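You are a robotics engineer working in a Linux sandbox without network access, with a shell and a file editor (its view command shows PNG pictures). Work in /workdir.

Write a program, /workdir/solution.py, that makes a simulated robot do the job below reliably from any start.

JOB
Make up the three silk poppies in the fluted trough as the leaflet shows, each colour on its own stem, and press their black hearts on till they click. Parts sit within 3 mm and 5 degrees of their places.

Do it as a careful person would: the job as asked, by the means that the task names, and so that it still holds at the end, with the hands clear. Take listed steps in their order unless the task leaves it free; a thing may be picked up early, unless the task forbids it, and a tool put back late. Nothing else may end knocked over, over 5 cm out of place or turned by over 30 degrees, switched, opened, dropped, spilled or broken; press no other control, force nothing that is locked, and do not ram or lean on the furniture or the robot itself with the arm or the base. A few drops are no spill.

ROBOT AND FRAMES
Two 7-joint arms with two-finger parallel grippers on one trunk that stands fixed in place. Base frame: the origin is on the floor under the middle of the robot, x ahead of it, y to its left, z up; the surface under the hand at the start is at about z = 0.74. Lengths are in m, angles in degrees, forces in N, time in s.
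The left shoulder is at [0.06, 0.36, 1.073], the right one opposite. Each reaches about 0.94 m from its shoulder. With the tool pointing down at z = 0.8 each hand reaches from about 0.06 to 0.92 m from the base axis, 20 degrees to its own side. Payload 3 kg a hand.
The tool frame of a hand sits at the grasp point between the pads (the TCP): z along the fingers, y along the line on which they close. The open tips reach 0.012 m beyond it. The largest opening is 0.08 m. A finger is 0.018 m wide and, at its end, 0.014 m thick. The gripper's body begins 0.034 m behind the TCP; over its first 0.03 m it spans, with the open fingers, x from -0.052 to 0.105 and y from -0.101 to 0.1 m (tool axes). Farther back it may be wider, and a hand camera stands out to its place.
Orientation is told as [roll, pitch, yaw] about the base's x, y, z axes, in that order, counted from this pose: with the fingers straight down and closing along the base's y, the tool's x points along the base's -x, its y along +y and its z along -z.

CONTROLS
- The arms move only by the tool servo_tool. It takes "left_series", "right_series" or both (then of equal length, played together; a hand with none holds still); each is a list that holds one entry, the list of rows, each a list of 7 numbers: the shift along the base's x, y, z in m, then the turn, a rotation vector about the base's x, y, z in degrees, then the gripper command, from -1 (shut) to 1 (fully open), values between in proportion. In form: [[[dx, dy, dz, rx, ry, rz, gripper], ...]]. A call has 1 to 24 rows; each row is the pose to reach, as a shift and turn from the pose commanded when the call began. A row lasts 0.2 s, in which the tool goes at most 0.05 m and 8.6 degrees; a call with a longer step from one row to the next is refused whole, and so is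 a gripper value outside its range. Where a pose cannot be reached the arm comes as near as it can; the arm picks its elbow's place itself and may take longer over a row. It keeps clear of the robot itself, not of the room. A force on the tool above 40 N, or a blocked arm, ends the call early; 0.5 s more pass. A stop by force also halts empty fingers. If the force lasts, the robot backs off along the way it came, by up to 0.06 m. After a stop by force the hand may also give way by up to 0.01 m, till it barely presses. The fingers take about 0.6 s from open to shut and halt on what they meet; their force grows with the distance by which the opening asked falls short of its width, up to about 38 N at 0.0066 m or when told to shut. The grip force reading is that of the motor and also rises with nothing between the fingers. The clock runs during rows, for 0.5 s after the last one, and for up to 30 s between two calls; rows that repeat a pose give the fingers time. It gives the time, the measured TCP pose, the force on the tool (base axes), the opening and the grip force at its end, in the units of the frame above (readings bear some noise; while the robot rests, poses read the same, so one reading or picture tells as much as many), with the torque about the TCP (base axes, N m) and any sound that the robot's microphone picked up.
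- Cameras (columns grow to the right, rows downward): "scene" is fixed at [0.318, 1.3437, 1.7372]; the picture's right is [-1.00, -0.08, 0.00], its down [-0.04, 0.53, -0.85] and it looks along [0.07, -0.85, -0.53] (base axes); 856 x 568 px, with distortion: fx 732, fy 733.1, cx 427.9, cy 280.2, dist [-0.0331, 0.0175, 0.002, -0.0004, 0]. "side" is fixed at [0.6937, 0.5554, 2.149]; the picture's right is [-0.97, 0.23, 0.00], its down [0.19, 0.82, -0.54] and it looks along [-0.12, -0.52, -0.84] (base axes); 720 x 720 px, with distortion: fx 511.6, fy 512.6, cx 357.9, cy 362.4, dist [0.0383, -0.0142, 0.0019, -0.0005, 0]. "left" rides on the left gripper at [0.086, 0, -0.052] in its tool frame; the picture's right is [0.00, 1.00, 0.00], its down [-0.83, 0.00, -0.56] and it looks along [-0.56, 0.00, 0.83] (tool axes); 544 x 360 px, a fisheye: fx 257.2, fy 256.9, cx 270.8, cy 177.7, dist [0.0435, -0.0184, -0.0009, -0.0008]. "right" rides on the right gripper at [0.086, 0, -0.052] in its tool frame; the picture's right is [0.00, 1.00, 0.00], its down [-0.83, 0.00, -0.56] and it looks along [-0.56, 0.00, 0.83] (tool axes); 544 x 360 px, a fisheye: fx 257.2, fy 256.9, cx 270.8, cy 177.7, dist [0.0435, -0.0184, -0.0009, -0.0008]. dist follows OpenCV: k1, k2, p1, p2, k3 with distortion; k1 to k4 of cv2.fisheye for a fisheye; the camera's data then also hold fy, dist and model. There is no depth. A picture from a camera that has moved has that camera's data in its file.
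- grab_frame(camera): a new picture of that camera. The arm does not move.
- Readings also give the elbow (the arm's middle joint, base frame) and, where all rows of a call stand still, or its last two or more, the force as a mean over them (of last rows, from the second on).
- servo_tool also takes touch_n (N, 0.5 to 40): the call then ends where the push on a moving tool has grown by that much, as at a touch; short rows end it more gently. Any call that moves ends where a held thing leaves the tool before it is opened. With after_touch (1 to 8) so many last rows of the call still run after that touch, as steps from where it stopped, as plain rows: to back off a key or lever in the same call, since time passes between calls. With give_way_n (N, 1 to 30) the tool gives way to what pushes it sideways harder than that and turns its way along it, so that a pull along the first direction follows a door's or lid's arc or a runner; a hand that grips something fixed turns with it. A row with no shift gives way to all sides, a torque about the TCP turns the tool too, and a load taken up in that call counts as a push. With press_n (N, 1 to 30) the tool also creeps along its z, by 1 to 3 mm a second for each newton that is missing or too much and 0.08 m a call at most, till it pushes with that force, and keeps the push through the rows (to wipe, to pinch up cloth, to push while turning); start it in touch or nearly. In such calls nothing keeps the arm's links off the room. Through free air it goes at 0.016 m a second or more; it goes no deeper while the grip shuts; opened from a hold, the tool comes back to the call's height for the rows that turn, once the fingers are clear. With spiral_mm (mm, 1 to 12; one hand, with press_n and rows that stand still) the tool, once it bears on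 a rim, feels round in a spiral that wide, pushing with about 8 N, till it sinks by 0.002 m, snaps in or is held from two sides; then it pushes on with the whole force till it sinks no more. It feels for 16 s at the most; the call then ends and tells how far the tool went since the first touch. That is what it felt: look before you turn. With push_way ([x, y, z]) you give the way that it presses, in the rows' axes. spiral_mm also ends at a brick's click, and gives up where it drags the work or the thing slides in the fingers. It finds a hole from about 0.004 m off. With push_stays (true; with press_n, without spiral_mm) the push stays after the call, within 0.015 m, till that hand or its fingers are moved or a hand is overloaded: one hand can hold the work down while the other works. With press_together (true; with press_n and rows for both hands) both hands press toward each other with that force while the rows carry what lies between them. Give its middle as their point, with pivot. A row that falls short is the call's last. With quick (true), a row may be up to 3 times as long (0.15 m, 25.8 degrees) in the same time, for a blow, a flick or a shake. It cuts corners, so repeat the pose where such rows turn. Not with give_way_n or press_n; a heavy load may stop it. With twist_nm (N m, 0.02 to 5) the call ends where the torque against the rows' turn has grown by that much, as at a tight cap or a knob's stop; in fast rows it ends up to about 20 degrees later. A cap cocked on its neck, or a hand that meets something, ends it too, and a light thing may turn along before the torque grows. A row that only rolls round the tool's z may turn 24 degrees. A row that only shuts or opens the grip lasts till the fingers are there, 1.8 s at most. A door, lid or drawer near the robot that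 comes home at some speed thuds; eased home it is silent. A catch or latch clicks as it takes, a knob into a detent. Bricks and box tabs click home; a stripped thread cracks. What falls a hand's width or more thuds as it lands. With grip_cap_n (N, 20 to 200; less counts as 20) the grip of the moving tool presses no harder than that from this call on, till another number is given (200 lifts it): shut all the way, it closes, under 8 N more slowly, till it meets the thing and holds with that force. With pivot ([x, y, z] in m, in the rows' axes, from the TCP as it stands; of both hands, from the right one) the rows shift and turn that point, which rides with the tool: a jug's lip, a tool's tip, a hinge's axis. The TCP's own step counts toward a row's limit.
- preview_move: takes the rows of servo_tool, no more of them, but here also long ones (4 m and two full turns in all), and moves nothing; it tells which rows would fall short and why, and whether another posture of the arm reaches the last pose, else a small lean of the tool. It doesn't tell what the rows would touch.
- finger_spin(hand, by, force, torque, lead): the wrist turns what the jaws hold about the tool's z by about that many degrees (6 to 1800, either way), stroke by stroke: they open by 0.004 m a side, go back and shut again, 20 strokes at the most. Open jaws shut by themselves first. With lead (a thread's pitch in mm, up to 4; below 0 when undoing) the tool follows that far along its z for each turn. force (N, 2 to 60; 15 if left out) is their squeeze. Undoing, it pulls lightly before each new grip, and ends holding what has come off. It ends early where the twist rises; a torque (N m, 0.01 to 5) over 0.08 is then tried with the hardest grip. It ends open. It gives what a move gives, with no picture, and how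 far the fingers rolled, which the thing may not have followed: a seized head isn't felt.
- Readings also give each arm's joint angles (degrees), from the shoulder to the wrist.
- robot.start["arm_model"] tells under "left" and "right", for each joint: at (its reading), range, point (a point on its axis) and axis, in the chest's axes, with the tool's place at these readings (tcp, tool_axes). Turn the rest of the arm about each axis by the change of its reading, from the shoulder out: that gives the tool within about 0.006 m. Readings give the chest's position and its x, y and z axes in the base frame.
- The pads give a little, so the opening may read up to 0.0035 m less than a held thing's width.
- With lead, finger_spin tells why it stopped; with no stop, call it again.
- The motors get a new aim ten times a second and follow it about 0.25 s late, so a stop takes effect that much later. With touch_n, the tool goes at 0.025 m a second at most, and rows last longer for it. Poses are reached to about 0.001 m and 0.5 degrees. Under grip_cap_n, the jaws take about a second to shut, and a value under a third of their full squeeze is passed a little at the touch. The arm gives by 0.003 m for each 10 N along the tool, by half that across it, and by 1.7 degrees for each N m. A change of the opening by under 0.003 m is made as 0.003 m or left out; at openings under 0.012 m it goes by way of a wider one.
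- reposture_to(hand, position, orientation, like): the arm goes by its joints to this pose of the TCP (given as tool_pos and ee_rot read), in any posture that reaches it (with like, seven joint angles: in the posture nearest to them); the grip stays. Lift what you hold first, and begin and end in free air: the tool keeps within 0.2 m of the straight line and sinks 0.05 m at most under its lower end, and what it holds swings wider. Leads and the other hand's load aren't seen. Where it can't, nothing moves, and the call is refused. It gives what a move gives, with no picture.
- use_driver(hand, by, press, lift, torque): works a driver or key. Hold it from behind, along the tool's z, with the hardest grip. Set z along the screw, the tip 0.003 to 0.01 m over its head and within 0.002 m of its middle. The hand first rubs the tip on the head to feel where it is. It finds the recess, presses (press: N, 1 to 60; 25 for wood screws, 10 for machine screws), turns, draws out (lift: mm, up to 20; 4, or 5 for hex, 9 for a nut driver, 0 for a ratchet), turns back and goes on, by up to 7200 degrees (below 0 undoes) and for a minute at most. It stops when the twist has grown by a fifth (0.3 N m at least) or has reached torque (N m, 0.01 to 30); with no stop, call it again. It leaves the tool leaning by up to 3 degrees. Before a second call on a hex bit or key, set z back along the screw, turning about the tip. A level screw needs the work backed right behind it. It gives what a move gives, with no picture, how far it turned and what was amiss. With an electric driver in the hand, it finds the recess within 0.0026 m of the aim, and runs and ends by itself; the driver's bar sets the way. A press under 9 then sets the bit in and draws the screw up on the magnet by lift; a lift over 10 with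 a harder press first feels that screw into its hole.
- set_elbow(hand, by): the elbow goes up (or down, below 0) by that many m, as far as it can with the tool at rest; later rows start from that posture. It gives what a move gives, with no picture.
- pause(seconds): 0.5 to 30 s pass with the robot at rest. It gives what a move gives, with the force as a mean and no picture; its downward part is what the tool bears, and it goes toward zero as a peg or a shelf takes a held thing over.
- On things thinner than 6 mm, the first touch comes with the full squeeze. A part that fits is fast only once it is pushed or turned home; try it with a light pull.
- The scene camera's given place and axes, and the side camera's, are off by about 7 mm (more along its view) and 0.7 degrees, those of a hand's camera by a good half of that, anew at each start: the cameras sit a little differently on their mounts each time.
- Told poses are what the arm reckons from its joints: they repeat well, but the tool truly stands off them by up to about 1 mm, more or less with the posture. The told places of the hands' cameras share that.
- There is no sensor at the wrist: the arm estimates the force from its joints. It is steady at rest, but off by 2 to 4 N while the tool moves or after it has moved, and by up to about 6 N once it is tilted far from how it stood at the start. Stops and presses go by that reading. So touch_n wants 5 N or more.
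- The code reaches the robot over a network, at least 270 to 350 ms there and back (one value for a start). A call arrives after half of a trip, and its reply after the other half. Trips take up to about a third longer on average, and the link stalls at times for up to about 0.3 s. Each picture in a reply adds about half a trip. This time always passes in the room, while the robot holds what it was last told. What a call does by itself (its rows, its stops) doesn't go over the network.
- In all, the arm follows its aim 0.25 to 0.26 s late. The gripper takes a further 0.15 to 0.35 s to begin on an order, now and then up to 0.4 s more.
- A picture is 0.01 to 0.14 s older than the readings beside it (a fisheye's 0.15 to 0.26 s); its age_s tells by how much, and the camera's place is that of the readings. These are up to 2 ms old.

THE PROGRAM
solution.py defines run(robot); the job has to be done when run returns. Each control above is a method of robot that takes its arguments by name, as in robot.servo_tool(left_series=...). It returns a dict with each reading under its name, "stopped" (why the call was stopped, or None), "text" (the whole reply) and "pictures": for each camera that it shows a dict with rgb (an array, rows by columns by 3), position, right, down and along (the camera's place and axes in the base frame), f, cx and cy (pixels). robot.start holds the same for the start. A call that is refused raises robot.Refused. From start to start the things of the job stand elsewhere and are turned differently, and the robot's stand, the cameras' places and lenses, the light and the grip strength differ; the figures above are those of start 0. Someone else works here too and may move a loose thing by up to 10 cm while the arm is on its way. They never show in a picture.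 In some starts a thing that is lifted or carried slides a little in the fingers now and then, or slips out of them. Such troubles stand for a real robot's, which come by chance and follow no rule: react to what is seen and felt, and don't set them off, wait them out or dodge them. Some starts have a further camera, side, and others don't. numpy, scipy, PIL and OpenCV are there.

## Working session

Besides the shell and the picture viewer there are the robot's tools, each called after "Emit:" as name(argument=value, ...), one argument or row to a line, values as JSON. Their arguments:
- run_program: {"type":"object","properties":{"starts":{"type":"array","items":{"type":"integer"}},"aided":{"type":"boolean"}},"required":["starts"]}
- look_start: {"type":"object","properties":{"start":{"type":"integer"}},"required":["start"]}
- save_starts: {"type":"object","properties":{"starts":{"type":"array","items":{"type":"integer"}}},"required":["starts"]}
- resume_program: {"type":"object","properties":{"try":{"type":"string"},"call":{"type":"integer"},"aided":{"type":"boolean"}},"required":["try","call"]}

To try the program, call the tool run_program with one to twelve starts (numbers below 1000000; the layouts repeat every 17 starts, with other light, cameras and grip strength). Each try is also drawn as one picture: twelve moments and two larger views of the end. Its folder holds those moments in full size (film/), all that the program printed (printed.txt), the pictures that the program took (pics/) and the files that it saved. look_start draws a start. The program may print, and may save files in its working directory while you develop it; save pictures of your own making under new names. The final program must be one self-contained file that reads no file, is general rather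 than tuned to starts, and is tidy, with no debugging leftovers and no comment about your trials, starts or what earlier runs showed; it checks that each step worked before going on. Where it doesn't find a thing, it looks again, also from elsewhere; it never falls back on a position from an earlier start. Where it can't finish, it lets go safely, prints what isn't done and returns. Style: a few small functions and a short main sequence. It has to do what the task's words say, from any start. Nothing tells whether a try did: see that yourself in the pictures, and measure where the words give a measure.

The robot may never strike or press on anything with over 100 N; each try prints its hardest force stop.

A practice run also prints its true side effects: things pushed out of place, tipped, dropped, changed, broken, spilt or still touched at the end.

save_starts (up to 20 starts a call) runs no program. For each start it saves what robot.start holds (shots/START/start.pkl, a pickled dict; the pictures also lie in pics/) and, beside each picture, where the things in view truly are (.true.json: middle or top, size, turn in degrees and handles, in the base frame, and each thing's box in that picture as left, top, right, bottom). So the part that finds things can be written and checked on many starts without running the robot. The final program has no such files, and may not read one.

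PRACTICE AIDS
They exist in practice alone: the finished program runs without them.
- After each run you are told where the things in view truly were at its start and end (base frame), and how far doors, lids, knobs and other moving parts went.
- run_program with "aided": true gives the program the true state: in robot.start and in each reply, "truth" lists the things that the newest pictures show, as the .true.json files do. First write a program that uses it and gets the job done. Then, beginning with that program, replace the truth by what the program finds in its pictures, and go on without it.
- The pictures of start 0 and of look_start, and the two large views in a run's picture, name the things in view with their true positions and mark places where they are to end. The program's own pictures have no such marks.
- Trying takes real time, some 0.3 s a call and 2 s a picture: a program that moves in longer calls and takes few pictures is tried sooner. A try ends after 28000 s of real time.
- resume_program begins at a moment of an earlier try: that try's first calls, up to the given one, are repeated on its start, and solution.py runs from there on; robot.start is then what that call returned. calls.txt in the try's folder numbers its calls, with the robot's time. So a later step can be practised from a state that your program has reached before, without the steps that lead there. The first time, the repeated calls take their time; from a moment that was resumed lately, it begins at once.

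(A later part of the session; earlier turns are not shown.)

```bash
cd /workdir && ls && cat mk.sh && wc -l src/* && ./mk.sh && wc -l solution.py clean.py
```

```text
__pycache__
ba.py
bak
base.py
cat.py
clean.py
dbg.py
dev.py
e1.py
e2.py
e3.py
e4.py
e5.py
ev.py
geo.py
ik.py
lay.py
leaflets.pkl
lg.sh
lib0.py
load.py
mk.sh
mkres.py
mont.py
mounts.pkl
o1.txt
o2.txt
petal.pkl
petal2.pkl
pics
runs
shapefit.py
shots
shw.py
sil.py
simplan.py
solution.py
src
st.py
start0
sub.py
sv.py
t.py
t1.py
t10.py
t11.py
t12.py
t13.py
t14.py
t15.py
t16.py
t17.py
t18.py
t19.py
t2.py
t20.py
t21.py
t22.py
t23.py
t24.py
t25.py
t26.py
t27.py
t28.py
t3.py
t4.py
t5.py
t6.py
t7.py
t8.py
t9.py
t_exp.py
tr.py
v
vf.py
x1.py
x2.py
x3.py
x4.py
x5.py
x6.py
x7.py
xr.py
#!/bin/sh
cd /workdir; cat src/[a-y]_*.py > clean.py
if [ "$1" = final ]; then cp clean.py solution.py; else cat clean.py dev.py $1 > solution.py; fi
python3 -m py_compile solution.py && wc -l clean.py
   82 src/a_geometry.py
  129 src/b_shapes.py
  156 src/c_camera.py
  114 src/d_survey.py
  142 src/e_arm.py
  217 src/f_bench.py
  175 src/g_plan.py
  391 src/h_work.py
  138 src/j_job.py
 1544 total
1544 clean.py
  1641 solution.py
  1544 clean.py
  3185 total
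```

```bash
cd /workdir && cat src/a_geometry.py src/b_shapes.py src/c_camera.py
```

```text
"""Makes up three silk poppies in the trough, as the leaflet shows.

Everything is found with the hand cameras, by laying models of the parts over their outlines in the pictures.
A part and the pin that it goes on are each measured from the same two places relative to the hand, so that
the errors of the camera cancel. Poses are 4 x 4 matrices; a thing's z runs up its axis from its foot.
"""
import copy
import itertools

import cv2
import numpy as np
from scipy import ndimage
from scipy.spatial import cKDTree
from scipy.spatial.distance import cdist
from scipy.spatial.transform import Rotation

TABLE = 0.74
UP = np.array([0.0, 0.0, 1.0])


class Trouble(Exception):
    """A step did not work out."""


# ---------------------------------------------------------------- geometry

def unit(vectors):
    return vectors / np.maximum(np.linalg.norm(vectors, axis=-1, keepdims=True), 1e-12)


def wrap(angle, period=360):
    return (angle + period / 2) % period - period / 2


def best_of(choices):
    """Of these tuples, the one with the highest first entry."""
    return max(choices, key=lambda choice: choice[0])


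def frame(position=(0, 0, 0), yaw=0, pitch=0):
    pose = np.eye(4)
    pose[:3, :3] = Rotation.from_euler("yz", [pitch, yaw], degrees=True).as_matrix()
    pose[:3, 3] = position
    return pose


def tool_frame(position, heading, tilt):
    """The hand faces `heading` and leans back by `tilt`, which lowers its camera."""
    return frame(position, heading, 180 - tilt)


def heading_of(tool):
    return np.degrees(np.arctan2(-tool[0, 1], tool[1, 1]))


def tilt_of(tool):
    return np.degrees(np.arctan2(-tool[2, 0], -tool[2, 2]))


def yaw_of(pose):
    return np.degrees(np.arctan2(pose[1, 0] - pose[0, 1], pose[0, 0] + pose[1, 1]))


def place(pose, points):
    return np.asarray(points) @ pose[:3, :3].T + pose[:3, 3]


def shifted(pose, shift):
    moved = pose.copy()
    moved[:3, 3] += shift
    return moved


def turned(pose, rotation, about):
    """The pose turned by a rotation vector (degrees) about a point."""
    turn = np.eye(4)
    turn[:3, :3] = Rotation.from_rotvec(rotation, degrees=True).as_matrix()
    return shifted(turn @ shifted(pose, -about), about)


def turn_between(start, end):
    return Rotation.from_matrix(end[:3, :3] @ start[:3, :3].T).as_rotvec(degrees=True)


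# ---------------------------------------------------------------- the parts (sizes in mm)

RIM = np.array([102, 107, 105, 99, 92, 89, 81, 86, 91, 93, 99, 105, 106, 102, 99, 99, 100, 95, 78, 78,
                89, 100, 105, 104, 100, 100, 105, 105, 98, 86, 76, 83, 97, 100, 99, 99, 104, 107, 106, 101,
                92, 85, 77, 85, 91, 96, 99, 105, 106, 103, 99, 99, 99, 94, 79, 84, 95, 100, 98, 98, 102]) / 100


def sweep(radii, heights):
    angles = np.linspace(0, 2 * np.pi, radii.shape[1])
    return np.stack([radii * np.cos(angles), radii * np.sin(angles), heights], -1)


def lathe(*profile, sides=24):
    return sweep(*np.array(profile, float).T[..., None].repeat(sides + 1, -1))


def petals(radii, heights):
    """Five petals: a bowl through four points of its profile, cut off along the wavy rim."""
    out = np.linspace(0, 1, 7)[:, None] * RIM
    return sweep(*(np.polyval(np.polyfit(np.linspace(0, 1, 4), values, 3), out) for values in (radii, heights)))


def blade(side):
    out, across = np.meshgrid((1 - np.cos(np.linspace(0, np.pi, 15))) / 2, [-1, 0, 1])
    return np.stack([side * (6 + 29.7 * out), 15.6 * across * np.sqrt(out - out ** 2), 5.1 + 10.6 * out + 1 - 2 * across ** 2], -1)


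def rod(length, collar):
    steps = [(3.36, 0, collar - 8), (6.15, collar, collar), (3.36, collar + 2, length - 27), (1.9, length - 27, length - 3)]
    profile = [(radius, z) for radius, low, high in steps for z in np.linspace(low, high, 1 + int(high - low) // 6)]
    return lathe((0, 0), *profile, (1.45, length), (0, length), sides=12)


def tip(length):
    """The last of a stem, counted from its top."""
    return lathe((0, -length), *((1.9, z) for z in np.linspace(-length, -3, 5)), (1.45, 0), (0, 0), sides=12)


def slab(low, high, step=6):
    """A box, as a stack of rings round its z."""
    xs, ys, zs = (np.linspace(a, b, 2 + int(b - a) // step) for a, b in zip(low, high))
    ring = [(x, ys[0]) for x in xs] + [(xs[-1], y) for y in ys] + [(x, ys[-1]) for x in xs[::-1]] + [(xs[0], y) for y in ys[::-1]]
    lid = np.array([(x, ys.mean()) for x, _ in ring])
    return np.array([np.insert(np.array(rim), 2, z, 1) for rim, z in [(lid, zs[0]), *((ring, z) for z in zs), (lid, zs[-1])]])


class Shape:
    """A mesh. `hold` is the height at which it is gripped, `width` its width there, and `spin` the turn that
    makes it look the same again (0 if it is round). One that has tipped about its y by `fall` degrees is `righted`,
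    wholly or in part, by a `turn` back."""

    def __init__(self, *grids, hold=0, width=0, spin=0, fall=0):
        self.grids, self.hold, self.width, self.spin, self.fall = grids, hold / 1000, width / 1000, spin, fall
        self.turn, self.righted = 0, None
        self.points = np.concatenate([grid.reshape(-1, 3) for grid in grids]) / 1000
        self.height, self.middle = self.points[:, 2].max(), (self.points.min(0) + self.points.max(0)) / 2
        self.sparse = self.points[np.unique(np.rint(self.points / 0.005), axis=0, return_index=True)[1]]
        quads, first = [], 0
        for grid in grids:
            index = first + np.arange(grid.size // 3).reshape(grid.shape[:2])
            quads.append(np.stack([index[:-1, :-1], index[:-1, 1:], index[1:, 1:], index[1:, :-1]], -1).reshape(-1, 4))
            first += index.size
        self.quads = np.concatenate(quads)


SHAPES = {
    "short stem": Shape(rod(136, 63.5), hold=98, width=6),
    "medium stem": Shape(rod(166, 74.5), hold=128, width=6),
    "long stem": Shape(rod(196, 86), hold=158, width=6),
    "leaves": Shape(lathe((0, 0), (7.3, 0), (7.3, 14), (0, 14)), blade(1), blade(-1), hold=13, width=14, spin=180),
    "calyx": Shape(lathe((0, 0), (7.2, 0), (9.25, 3), (9.5, 9), (0, 9)), hold=6, width=17),
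    "ring": Shape(lathe((0, 0), (7.8, 0), (7.8, 5), (0, 5)), petals((7.07, 17.59, 24.26, 28.78), (1.38, 7.52, 10.55, 14.72)),
                  hold=10, width=55.5, spin=72),
    "cup": Shape(lathe((0, 0), (7.8, 0), (7.8, 4), (0, 4)), petals((6.11, 15.44, 18.55, 19.86), (2.2, 10.2, 16.1, 22.1)),
                 hold=16.5, width=36, spin=72),
    "heart": Shape(lathe((0, 0), (7.1, 0), (7.1, 17.5), (7.8, 19), (7.3, 20.5), (4, 22.3), (0, 23)), hold=20, width=14),
    "tip for leaves": Shape(tip(27), lathe((0, -55), *((3.36, z) for z in np.linspace(-55, -27, 6)), (0, -27))),
    "tip for ring": Shape(tip(18), lathe((0, -27), (7.2, -27), (9.25, -24), (9.5, -18), (0, -18))),
    "tip for cup": Shape(tip(13)),
    "tip for heart": Shape(tip(9)),
    "foot": Shape(lathe((0, 0), (2.4, 0), *((3.36, z) for z in np.linspace(1.2, 8, 3)), (0, 8))),
    "crown": Shape(lathe((0, 18), (7.5, 18), (7.8, 19), (7.3, 20.5), (4, 22.3), (0, 23))),
    "foam": Shape(slab((-118, -28, 53.5), (118, 28, 53.5)), hold=52, spin=180),
    "eyelet": Shape(lathe((0, 0), (7.4, 0))),
    "trough": Shape(slab((-124, -34, 0), (124, 34, 54)), hold=44, width=68),
    "rack": Shape(slab((-78, -18, 0), (78, 18, 30))),
    "leaflet": Shape(place(frame(pitch=31), slab((0, -214, 0), (1, 214, 310), step=9))),
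    "disc": Shape(place(frame((0, 0, 40), pitch=-59), lathe((0, 0), (21, 0))), hold=40, width=42),
    "pads": Shape(slab((-9, 40, -4.85), (7.8, 49.6, 10.5)), slab((-9, -49.6, -4.85), (7.8, -40, 10.5))),
}
SHAPES["tip for calyx"] = SHAPES["tip for leaves"]


def fallen(kind, fall, turn, hold, width):
    """A part as it lies on the table when it has tipped over by `fall` degrees, to be gripped `hold` mm up its axis."""
    def tipped(angle, least):
        grids = [place(frame(pitch=angle) @ frame(yaw=90 * (kind == "leaves")), grid - hold * UP) for grid in SHAPES[kind].grids]
        height = max(least, *(-grid[..., 2].min() for grid in grids))
        spin = 360 if angle % 180 else SHAPES[kind].spin
        return Shape(*(grid + height * UP for grid in grids), hold=height, width=width, spin=spin, fall=angle)
    shape = tipped(fall, 0)
    shape.turn, shape.righted = turn, tipped(fall - turn, 18)
    return shape


FALLEN = {kind: [fallen(kind, fall, turn, hold, width) for fall, turn in falls] for kind, hold, width, *falls in [
    ("short stem", 90, 6, (90, 90)), ("medium stem", 95, 6, (90, 90)), ("long stem", 105, 6, (90, 90)),
    ("leaves", 15.7, 70, (90, 80), (156, 70)), ("calyx", 6, 18, (92, 80), (180, 85)), ("ring", 14, 55.5, (180, 90)),
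    ("cup", 19, 37, (46, 46), (180, 90)), ("heart", 14, 14, (90, 82))]}


class Thing:
    """`upset` is set while it isn't sure that the thing stands upright."""

    def __init__(self, kind, colour, pose=None, shape=None):
        self.kind, self.colour, self.pose, self.shape, self.upset = kind, colour, pose, shape or SHAPES[kind], False

    def __str__(self):
        return f"{self.colour} {self.kind}"

    def points(self):
        return place(self.pose, self.shape.sparse)

    def covers(self, points, margin):
        """Whether any of these points comes this near to the ground that the thing stands over."""
        off = np.abs(place(np.linalg.inv(self.pose), points) - self.shape.middle) - np.ptp(self.shape.sparse, axis=0) / 2
        return bool((np.linalg.norm(np.maximum(off[..., :2], 0), axis=-1) <= margin).any())


# ---------------------------------------------------------------- pictures

SWELL = 0.4
CAMERA_AT = np.array([0.0863, 0.0, -0.052])
CAMERA_AXES = np.array([[0, 1, 0], [-0.827, 0, -0.5622], [-0.5622, 0, 0.827]])


def ramp(values, low, high):
    return np.clip((values - low) / (high - low), 0, 1)


class View:
    """A hand camera's picture. `mount` is the camera's offset from its told place, `white` the table's colour."""

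    def __init__(self, picture, gap, mount, white):
        self.picture, self.gap, self.white = picture, gap, white
        self.rgb = picture["rgb"].astype(np.float32)
        told = np.array([picture["right"], picture["down"], picture["along"]], float)
        self.tool = np.eye(4)
        self.tool[:3, :3] = Rotation.from_matrix(told.T @ CAMERA_AXES).as_matrix()
        self.tool[:3, 3] = picture["position"] - self.tool[:3, :3] @ CAMERA_AT
        self.camera = np.eye(4)
        self.camera[:3, :3] = CAMERA_AXES.T
        self.camera[:3, 3] = CAMERA_AT
        self.camera = self.tool @ mount @ self.camera
        self.tints = {}
        rows, columns = np.indices(self.rgb.shape[:2])
        self.clear = (np.hypot(columns - picture["cx"], rows - picture["cy"]) < 272).astype(np.uint8)
        self.clear[:3] = self.clear[-3:] = self.clear[:, :3] = self.clear[:, -3:] = 0

    def seen_from(self, pose):
        """The same view, with coordinates counted in the frame `pose`."""
        view = copy.copy(self)
        view.camera = np.linalg.inv(pose) @ self.camera
        return view

    def without(self, *clouds):
        """The same view, blind where the convex hulls of these points cover it."""
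        view = copy.copy(self)
        view.clear = self.clear.copy()
        for points in clouds:
            cv2.fillConvexPoly(view.clear, cv2.convexHull(np.rint(self.project(points)).astype(np.int32)), 0)
        return view

    def project(self, points):
        lens, local = self.picture, (points - self.camera[:3, 3]) @ self.camera[:3, :3]
        radius = np.hypot(local[..., 0], local[..., 1]) + 1e-12
        angle = np.arctan2(radius, local[..., 2])
        bent = angle * np.polyval([*lens["dist"][::-1], 1], np.minimum(angle, 1.25) ** 2)
        return local[..., :2] * (bent / radius)[..., None] * [lens["f"], lens["fy"]] + [lens["cx"], lens["cy"]]

    def sample(self, image, pixels, method=cv2.INTER_LINEAR):
        grid = pixels.reshape(-1, pixels.shape[-2], 2).astype(np.float32)
        return cv2.remap(image, grid, None, method).reshape(pixels.shape[:-1] + image.shape[2:])

    def sees(self, pixels):
        return self.sample(self.clear, pixels, cv2.INTER_NEAREST)

    def tint(self, colour):
        """How much each pixel looks like this colour (0 to 1), whatever the shade that it lies in."""
        if not self.tints:
            shade = np.log((cv2.GaussianBlur(self.rgb, (0, 0), 0.9) + 4) / (self.white + 4)).astype(np.float32)
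            red, blue, light = shade[..., 0] - shade[..., 1], shade[..., 2] - shade[..., 1], shade.mean(-1)
            green = ramp(-red - 0.35 * blue, 0.03, 0.15) * ramp(blue, 0.15, 0.05)
            self.tints.update(
                red=ramp(red, 0.25, 0.5), blue=ramp(blue - red, 0.08, 0.3), green=green,
                cream=ramp(red - blue, 0.17, 0.33) * ramp(red + 0.55 * blue, 0.08, 0.03) * ramp(red, -0.06, 0.02),
                yellow=ramp(-blue, 0.35, 0.65), white=ramp(light, -1.15, -0.8) * (1 - green), dark=ramp(light, -0.3, -1.8),
                black=np.maximum(ramp(light, -0.8, -1.4), ramp(-blue, 0.25, 0.5)))
            self.tints["gold"] = ramp(-blue, 0.3, 0.5) * ramp(np.abs(red + 0.02), 0.22, 0.12)
            self.tints["not red"] = ramp(red + 0.5 * blue, 0.3, -0.15)
            self.tints["deep green"] = green * ramp(-red - blue, 0.55, 0.75).clip(0.4)
        return self.tints[colour]


def outline(view, shape, pose, fine=4):
    """The model's outline in the picture: its pixels, their outward normals and the model's points there."""
    pixels = view.project(place(pose, shape.points))
    corner = np.floor(pixels.min(0)) - 2
    canvas = np.zeros(((pixels.max(0) - corner + 3) * fine).astype(int)[::-1], np.uint8)
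    for quad in np.rint((pixels - corner) * fine * 16).astype(np.int32)[shape.quads]:
        cv2.fillConvexPoly(canvas, quad, 1, cv2.LINE_8, 4)
    loops = [loop[:, 0] / fine + corner for loop in cv2.findContours(canvas, cv2.RETR_EXTERNAL, cv2.CHAIN_APPROX_NONE)[0]]
    along = np.concatenate([unit(ndimage.gaussian_filter1d(loop, fine, 0, 1, mode="wrap"))[::6] for loop in loops])
    contour = np.concatenate([ndimage.gaussian_filter1d(loop, fine / 2, 0, mode="wrap")[::6] for loop in loops])
    return contour, along[:, ::-1] * [-1, 1], shape.points[cKDTree(pixels).query(contour)[1]]


def edges(view, colour, pixels, normals, reach):
    """How far along each normal the thing's colour ends in the picture, and how sure that is."""
    steps = np.arange(-reach - 2, reach + 2.1, 0.25)
    lines = np.array([pixels[:, None] + steps[:, None] * normals[:, None] + side * normals[:, None, ::-1] * [-1, 1]
                      for side in (-1, 0, 1)])
    profile = view.sample(view.rgb, lines, cv2.INTER_CUBIC).mean(0)
    slope = 4 * np.linalg.norm(ndimage.gaussian_filter1d(profile, 2.5, 1, 1, mode="nearest"), axis=2)
    tint = view.sample(view.tint(colour), lines).mean(0)
    ends = np.maximum(tint[:, :-16] - tint[:, 16:], 0) * view.sees(lines).min(0)[:, 8:-8]
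    before, here, after = slope[:, 7:-9], slope[:, 8:-8], slope[:, 9:-7]
    sure = (here >= before) * (here >= after) * ramp(here, 1, 7) * ramp(ends, 0, 0.5)
    best = np.arange(len(pixels)), np.argmax(sure * np.sqrt(here) * np.exp(-0.5 * (steps[8:-8] / reach) ** 2), 1)
    bend = np.minimum(before[best] - 2 * here[best] + after[best], -1e-6)
    return steps[8:-8][best[1]] + 0.125 * (before[best] - after[best]) / bend * (sure[best] > 0), sure[best]


def fit(views, thing, pose, spread, reaches=(6, 3, 2, 1.5)):
    """Moves the thing's model from `pose` onto its edges; returns the pose and the share of the outline that fits.

    `spread` tells how far it may be off: along x, y, z (mm) and about them (degrees). A seventh unknown takes up
    how much blur makes the thing look thicker or thinner."""
    scale = np.array(spread) * [1e-3, 1e-3, 1e-3, 1, 1, 1]
    middle = place(pose, UP * thing.shape.hold)

    def moved(change):
        return shifted(turned(pose, (change * scale)[3:], middle), (change * scale)[:3])

    change = np.zeros(6)
    for reach in reaches:
        now, nudged, rows = moved(change), [moved(change + nudge) for nudge in 1e-3 * np.eye(6)], []
        for view in views:
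            pixels, normals, points = outline(view, thing.shape, now)
            motion = np.array([view.project(place(other, points)) for other in nudged]) - view.project(place(now, points))
            rows.append(np.c_[1e3 * (motion * normals).sum(2).T, np.full(len(pixels), SWELL),
                              *edges(view, thing.colour, pixels, normals, reach), view.sees(pixels)])
        rows = np.concatenate(rows)
        slopes, offsets, sure, seen = rows[:, :7], *rows[:, 7:].T
        weights = sure
        for _ in range(8):
            step = np.linalg.solve(slopes.T @ (slopes * weights[:, None]) + np.eye(7), slopes.T @ (weights * offsets) - [*change, 0])
            misses = offsets - slopes @ step
            weights = sure / (1 + (misses / (0.3 * reach)) ** 2)
        change += step[:6]
    return moved(change), np.sum((np.abs(misses) < 0.8) & (sure > 0.2)) / max(seen.sum(), 20)


def grid(radius, step, depth=0):
    across, down = (np.arange(-(size // step), size // step + 1) * step / 1000 for size in (radius, depth))
    return np.stack(np.meshgrid(across, across, down), -1).reshape(-1, 3)


def search(views, thing, poses, shifts):
    """Of these poses and shifts, the one at which the thing's colour best ends at its outline, and how well."""
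    found = []
    for pose in poses:
        total, seen = np.zeros((2, len(shifts)))
        for view in views:
            pixels, normals, points = outline(view, thing.shape, pose, fine=2)
            points = place(pose, points)
            pixels = pixels + view.project(points + shifts[:, None]) - view.project(points)
            inner, outer, tint = pixels - 1.3 * normals, pixels + 2.5 * normals, view.tint(thing.colour)
            visible = view.sees(inner) * view.sees(outer)
            total += ((view.sample(tint, inner) - view.sample(tint, outer)) * visible).sum(1)
            seen += np.maximum(visible.sum(1), len(points) / 3)
        found.append((shifted(pose, shifts[np.argmax(total / seen)]), np.max(total / seen)))
    return max(found, key=lambda pair: pair[1])
```

```bash
cd /workdir && cat src/d_survey.py src/e_arm.py
```

```text
# ---------------------------------------------------------------- finding things

BENCH = np.stack(np.meshgrid(np.arange(0.54, 1.13, 0.002), np.arange(-0.56, 0.54, 0.002), [TABLE]), -1)[:, :, 0]
FINGER = np.array([[(-9, 0, -2), (9, 14, 12)], [(-10, 0, -12), (10, 17, 0)], [(-11, 0, -36), (11, 28, -12)]]) / 1000


def finger_boxes(gap):
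    """Each finger's tip and root as (low, high) corners in the tool's frame."""
    finger = FINGER + (0, gap / 2, 0)
    return np.concatenate([finger, np.sort(finger * (1, -1, 1), 1)])


def corners(box):
    return np.array(list(itertools.product(*np.transpose(box))))


def without_hand(view):
    palm = [[[0, y, -0.05], [0.024, y + 0.02, -0.034]] for y in np.arange(-0.1, 0.09, 0.02)]
    return view.without(*(place(view.tool, corners(box)) for box in [*finger_boxes(view.gap), *palm]))


def table_colour(views):
    pixels = np.concatenate([view.sample(view.rgb, at)[view.sees(at) > 0] for view in views
                             for at in [view.project(BENCH[::4, ::4])]])
    return np.median(pixels[pixels.sum(1) > np.percentile(pixels.sum(1), 60)], 0)


def camera_mount(views):
    """How the camera sits off its told place, from where the open finger pads show."""
    views, pads = [view.seen_from(view.tool) for view in views], Thing("pads", "dark")
    pose, _ = search(views[:1], pads, [np.eye(4)], grid(16, 2, 18))
    pose, _ = search(views, pads, [pose], grid(3, 0.75, 3))
    return np.linalg.inv(fit(views, pads, pose, (3, 3, 3, 0.3, 0.3, 0.3), (3, 2, 1.5))[0])


def spots(views, colour, heights, size, count):
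    """The places on the bench over which, at these heights, the colour gathers in a patch of about this size."""
    total, seen = np.zeros((2, *BENCH.shape[:2]))
    for view, height in itertools.product(views, heights):
        pixels = view.project(BENCH + UP * height)
        total += view.sample(view.tint(colour), pixels) * view.sees(pixels)
        seen += view.sees(pixels)
    heat, blur = total / np.maximum(seen, len(heights)), size / 0.008
    heat = ndimage.gaussian_filter(heat, blur) - ndimage.gaussian_filter(heat, 3 * blur)
    peaks = (heat == ndimage.maximum_filter(heat, int(4 * blur) + 3)) & (heat > 0.06)
    return BENCH[peaks][np.argsort(-heat[peaks])[:count]]


def nearest_views(views, point, count=2):
    """The views that show the point best."""
    def worth(view):
        around = view.project(point + grid(20, 10))
        return view.sees(around).mean() / np.linalg.norm(view.camera[:3, 3] - point)
    return sorted(views, key=worth, reverse=True)[:count]


def spins(pose, period, step):
    return [pose @ frame(yaw=yaw) for yaw in np.arange(0, period or 1, step)]


def ends_at_top(views, stem, pose):
    """How clearly the green ends where this stem's top would be (0 to 1)."""
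    def green(low, high):
        pixels = [view.project(place(pose, np.linspace(low, high, 6)[:, None] * UP)) for view in views]
        return sum((view.sample(cv2.dilate(view.tint("green"), None), at) * view.sees(at)).sum()
                   for view, at in zip(views, pixels)) / max(sum(view.sees(at).sum() for view, at in zip(views, pixels)), 1)
    return green(stem.shape.height - 0.018, stem.shape.height - 0.006) - green(stem.shape.height + 0.008, stem.shape.height + 0.02)


def crowned(views, heart, pose):
    """How clearly the yellow top of this heart shows in the best of the views (0 to 1)."""
    crown = place(pose, heart.shape.grids[0][-3:].reshape(-1, 3) / 1000)
    return max(np.sort(view.sample(view.tint("gold"), view.project(crown)))[-25:].mean() for view in views)


def seeds(views, thing):
    """The places at which a thing like this one may be."""
    shape = thing.shape
    if thing.kind == "foam":
        return spots(views, "green", [shape.height], 0.2, 2)
    if "stem" in thing.kind and not shape.turn:
        return spots(views, "green", np.arange(0.04, 0.135, 0.01), 0.006, 6) + UP * 0.004
    colours = ("gold", "black") if thing.kind == "heart" else (thing.colour,)
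    return np.concatenate([spots(views, colour, [shape.middle[2]], min(SHAPES[thing.kind].width, shape.width), 14) for colour in colours])


def lay_over(views, thing, seed):
    """The pose in which the thing, standing or lying near the seed, best matches the views, and how well."""
    shape, is_stem = thing.shape, "stem" in thing.kind
    step, shifts = (3, grid(39, 3)) if thing.kind == "foam" else (3, grid(6, 1.5)) if is_stem else (12, grid(10, 2))
    pose, _ = search(views, thing, spins(frame(seed), shape.spin, step), shifts)
    for _ in range(2 if is_stem and shape.turn else 0):
        pose, _ = fit(views, thing, pose, (3, 3, 0, 0, 0, 3), (4, 2))
        pose, _ = search(views, thing, spins(pose, 360, 180), np.outer(np.arange(-0.11, 0.11, 0.002), pose[:3, 0]))
    pose, share = fit(views, thing, pose, (3, 3, 1, 2, 2, 0) if is_stem and not shape.turn else (3, 3, 1, 0, 0, 8), (3, 2, 1.5))
    return pose, search(views, thing, [pose], grid(0, 1))[1], share


def sightings(views, thing):
    """Where things like this one are in the views, as (score, thing)."""
    for seed in seeds(views, thing):
        pose, score, _ = lay_over(nearest_views(views, seed + UP * thing.shape.hold), thing, seed)
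        if thing.kind == "heart":
            score = 0.7 * score + 0.3 * crowned(views, thing, pose)
        elif "stem" in thing.kind and not thing.shape.turn:
            score = (score + ends_at_top(views, thing, pose)) / 2
        yield score, Thing(thing.kind, thing.colour, pose, thing.shape)


def attitudes(thing):
    """The thing in each of the ways in which it can come to rest."""
    return [Thing(thing.kind, thing.colour, thing.pose, shape) for shape in (SHAPES[thing.kind], *FALLEN[thing.kind])]


# ---------------------------------------------------------------- the arms

HAND = np.array([[(-0.024, -0.104, -0.05), (0.024, 0.104, -0.034)], [(-0.033, -0.104, -0.115), (0.033, 0.104, -0.05)],
                 [(-0.053, -0.017, -0.082), (-0.03, 0.017, -0.043)], [(0.03, -0.016, -0.096), (0.08, 0.016, -0.063)],
                 [(0.074, -0.016, -0.082), (0.096, 0.016, -0.047)], [(0.09, -0.016, -0.082), (0.112, 0.016, -0.058)],
                 [(-0.05, -0.05, -0.29), (0.05, 0.05, -0.105)]])
HAND_CORNERS = np.concatenate([corners(box) for box in HAND])
FOREARM = np.array([(back, side * out, radius) for side in (1, -1) for back, out, radius in
                    ((0, 0, 0.06), (0, 0.08, 0.055), (0.08, 0.07, 0.045), (0.15, 0.04, 0.055), (0.22, 0, 0.06))])
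OPEN, REACH = 0.08, 0.716


class Arm:
    """`pose` is where the tool was last sent, `held` what it holds and `grip` that thing's pose in the tool's frame.
    `sag` is how much too high the camera sees the held thing, `doubt` is set when the grip has proved no good,
    and `snaps` counts the clicks heard."""

    def __init__(self, robot, side):
        self.robot, self.side, self.reply = robot, side, robot.start
        self.sign = 1 if side == "left" else -1
        self.shoulder = np.add(robot.start["chest position"], (0.06, 0.36 * self.sign, 0))
        self.pose, self.gap, self.held, self.grip = self.measured(), OPEN, None, None
        self.mount, self.white, self.sag, self.doubt, self.snaps = np.eye(4), None, 0, False, 0

    def read(self, name):
        return np.array(self.reply[f"{self.side}_{name}"])

    def measured(self):
        pose = frame(self.read("tool_pos"), pitch=180)
        return turned(pose, Rotation.from_euler("xyz", self.read("ee_rot"), degrees=True).as_rotvec(degrees=True), pose[:3, 3])

    def heading(self, tool):
        """The hand's heading, counted the way round that this arm's last joint can turn."""
        return wrap(heading_of(tool) + 55 * self.sign) - 55 * self.sign

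    def path(self, stops, step):
        """The poses on straight lines from here through these stops."""
        poses = []
        for start, end in zip((self.pose, *stops), stops):
            headings, shift = (self.heading(start), self.heading(end)), (end - start)[:3, 3]
            first, last = (frame(yaw=-heading) @ shifted(pose, -pose[:3, 3]) for heading, pose in zip(headings, (start, end)))
            turn = turn_between(first, last)
            count = int(max(np.linalg.norm(shift) / step, np.hypot(np.ptp(headings), np.linalg.norm(turn)) / 7)) + 1
            poses += [frame(start[:3, 3] + share * shift, np.interp(share, (0, 1), headings)) @ turned(first, turn * share, np.zeros(3))
                      for share in np.arange(1, count + 1) / count]
        return poses

    def go(self, *stops, gap=None, step=0.035, **options):
        """Goes through these poses in straight lines; with none, only works the fingers."""
        self.gap = self.gap if gap is None else min(gap, OPEN)
        poses = self.path(stops, step) or [self.pose] * 2
        for first in range(0, len(poses), 22):
            rows = [[*(pose - self.pose)[:3, 3].tolist(), *turn_between(self.pose, pose).tolist(), float(2 * self.gap / OPEN - 1)]
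                    for pose in poses[first:first + 22]]
            self.reply = self.robot.servo_tool(**{f"{self.side}_series": [rows]}, **options)
            self.pose, self.snaps = poses[first + len(rows) - 1], self.snaps + ("snap" in self.reply["text"])
            if self.reply["stopped"]:
                self.pose = self.measured()
                if "touch_n" not in options or "left the tool" in self.reply["stopped"]:
                    raise Trouble(f"the {self.side} arm stopped: {self.reply['stopped']}")
                return

    def arrive(self, *stops, **options):
        """Goes through free air, and checks that the hand got there with what it holds."""
        self.go(*stops, **options)
        if np.linalg.norm((self.measured() - self.pose)[:3, 3]) > 0.004:
            self.pose = self.measured()
            raise Trouble(f"the {self.side} arm fell short")
        if self.held and not self.grips(self.held):
            raise Trouble(f"the {self.held} has left the fingers")

    def raise_elbow(self):
        """Left to itself the elbow sinks to one side, move by move; at full stretch it may even snap through."""
        joints = self.read("joint angles").tolist()
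        if joints[3] < 20:
            self.reply = self.robot.reposture_to(hand=self.side, position=self.read("tool_pos").tolist(),
                                                 orientation=self.read("ee_rot").tolist(), like=[*joints[:3], 90, *joints[4:]])
            self.pose = self.measured()
        sideways = unit(np.cross(UP, self.wrist(self.pose) - self.shoulder))
        if abs((self.read("elbow") - self.shoulder) @ sideways) > 0.06:
            self.reply = self.robot.set_elbow(hand=self.side, by=0.3)

    def squeeze(self, thing, force):
        self.go(gap=0, grip_cap_n=force)
        if abs(self.read("finger_gap") - thing.shape.width) > 0.005:
            raise Trouble(f"the fingers did not close on the {thing}")

    def grips(self, thing):
        return self.read("finger_gap") > max(0.0025, thing.shape.width / 3)

    def lag(self):
        """How far the tool stays above where it was sent."""
        return self.read("tool_pos")[2] - self.pose[2, 3]

    def look(self):
        picture = self.robot.grab_frame(camera=self.side)["pictures"][self.side]
        view = View(picture, self.read("finger_gap"), self.mount, self.white)
        self.pose = view.tool
        return without_hand(view)

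    def calibrate(self, views):
        """Learns the camera's colours and true place from its first views, and returns them corrected."""
        self.white = table_colour(views)
        self.mount = camera_mount([View(view.picture, OPEN, self.mount, self.white) for view in views])
        return [without_hand(View(view.picture, OPEN, self.mount, self.white)) for view in views]

    def wrist(self, tool):
        """The middle of the wrist joint, which stands off the tool's axis toward the shoulder."""
        on_axis = tool[:3, 3] - 0.207 * tool[:3, 2]
        inward = self.shoulder - on_axis
        return on_axis + 0.088 * unit(inward - (inward @ tool[:3, 2]) * tool[:3, 2])

    def twist(self, tool):
        """About where the last joint stands."""
        inward = self.shoulder - tool[:3, 3]
        level = self.heading(tool) - np.degrees(np.arctan2(-inward[1], -inward[0]))
        return self.sign * (level + wrap(np.degrees(np.arctan2(inward @ tool[:3, 1], inward @ tool[:3, 0])) - level))

    def slack(self, tool):
        """How much farther the arm could stretch at this pose; negative where it doesn't get there."""
        if not -200 < self.twist(tool) < 110 or self.sign * tool[1, 3] < -0.24:
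            return -1.0
        return REACH - np.linalg.norm(self.wrist(tool) - self.shoulder)

    def within(self, tool):
        """The pose, drawn in toward the shoulder as far as it takes to reach it."""
        inward = self.shoulder - self.wrist(tool)
        return shifted(tool, unit(inward * [1, 1, 0]) * np.clip(1.2 * (np.linalg.norm(inward) + 0.005 - REACH), 0, 0.15))

    def clearance(self, tool, gap, points):
        """How far hand, camera and forearm keep from the table and from these points."""
        wrist = self.wrist(tool)
        back = unit(self.shoulder + 0.1 * UP - wrist)
        balls = wrist + FOREARM[:, :2] @ np.array([back, unit(np.cross(tool[:3, 2], back))])
        low, high = np.concatenate([HAND, finger_boxes(gap)]).transpose(1, 2, 0)[..., None]
        local = tool[:3, :3].T @ points.T - (tool[:3, 3] @ tool[:3, :3])[:, None]
        local = local[:, None, (np.abs(local[0] - 0.03) < 0.115) & (np.abs(local[1]) < 0.135) & (local[2] < 0.04)]
        from_hand = np.sqrt((np.maximum(np.maximum(low - local, local - high), 0) ** 2).sum(0).min(initial=1))
        from_forearm = (cdist(balls, points[points[:, 2] > wrist[2] - 0.1]).min(1, initial=1) - FOREARM[:, 2]).min()
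        return min(from_hand, from_forearm, 2 * (place(tool, HAND_CORNERS)[:, 2].min() - TABLE))
```

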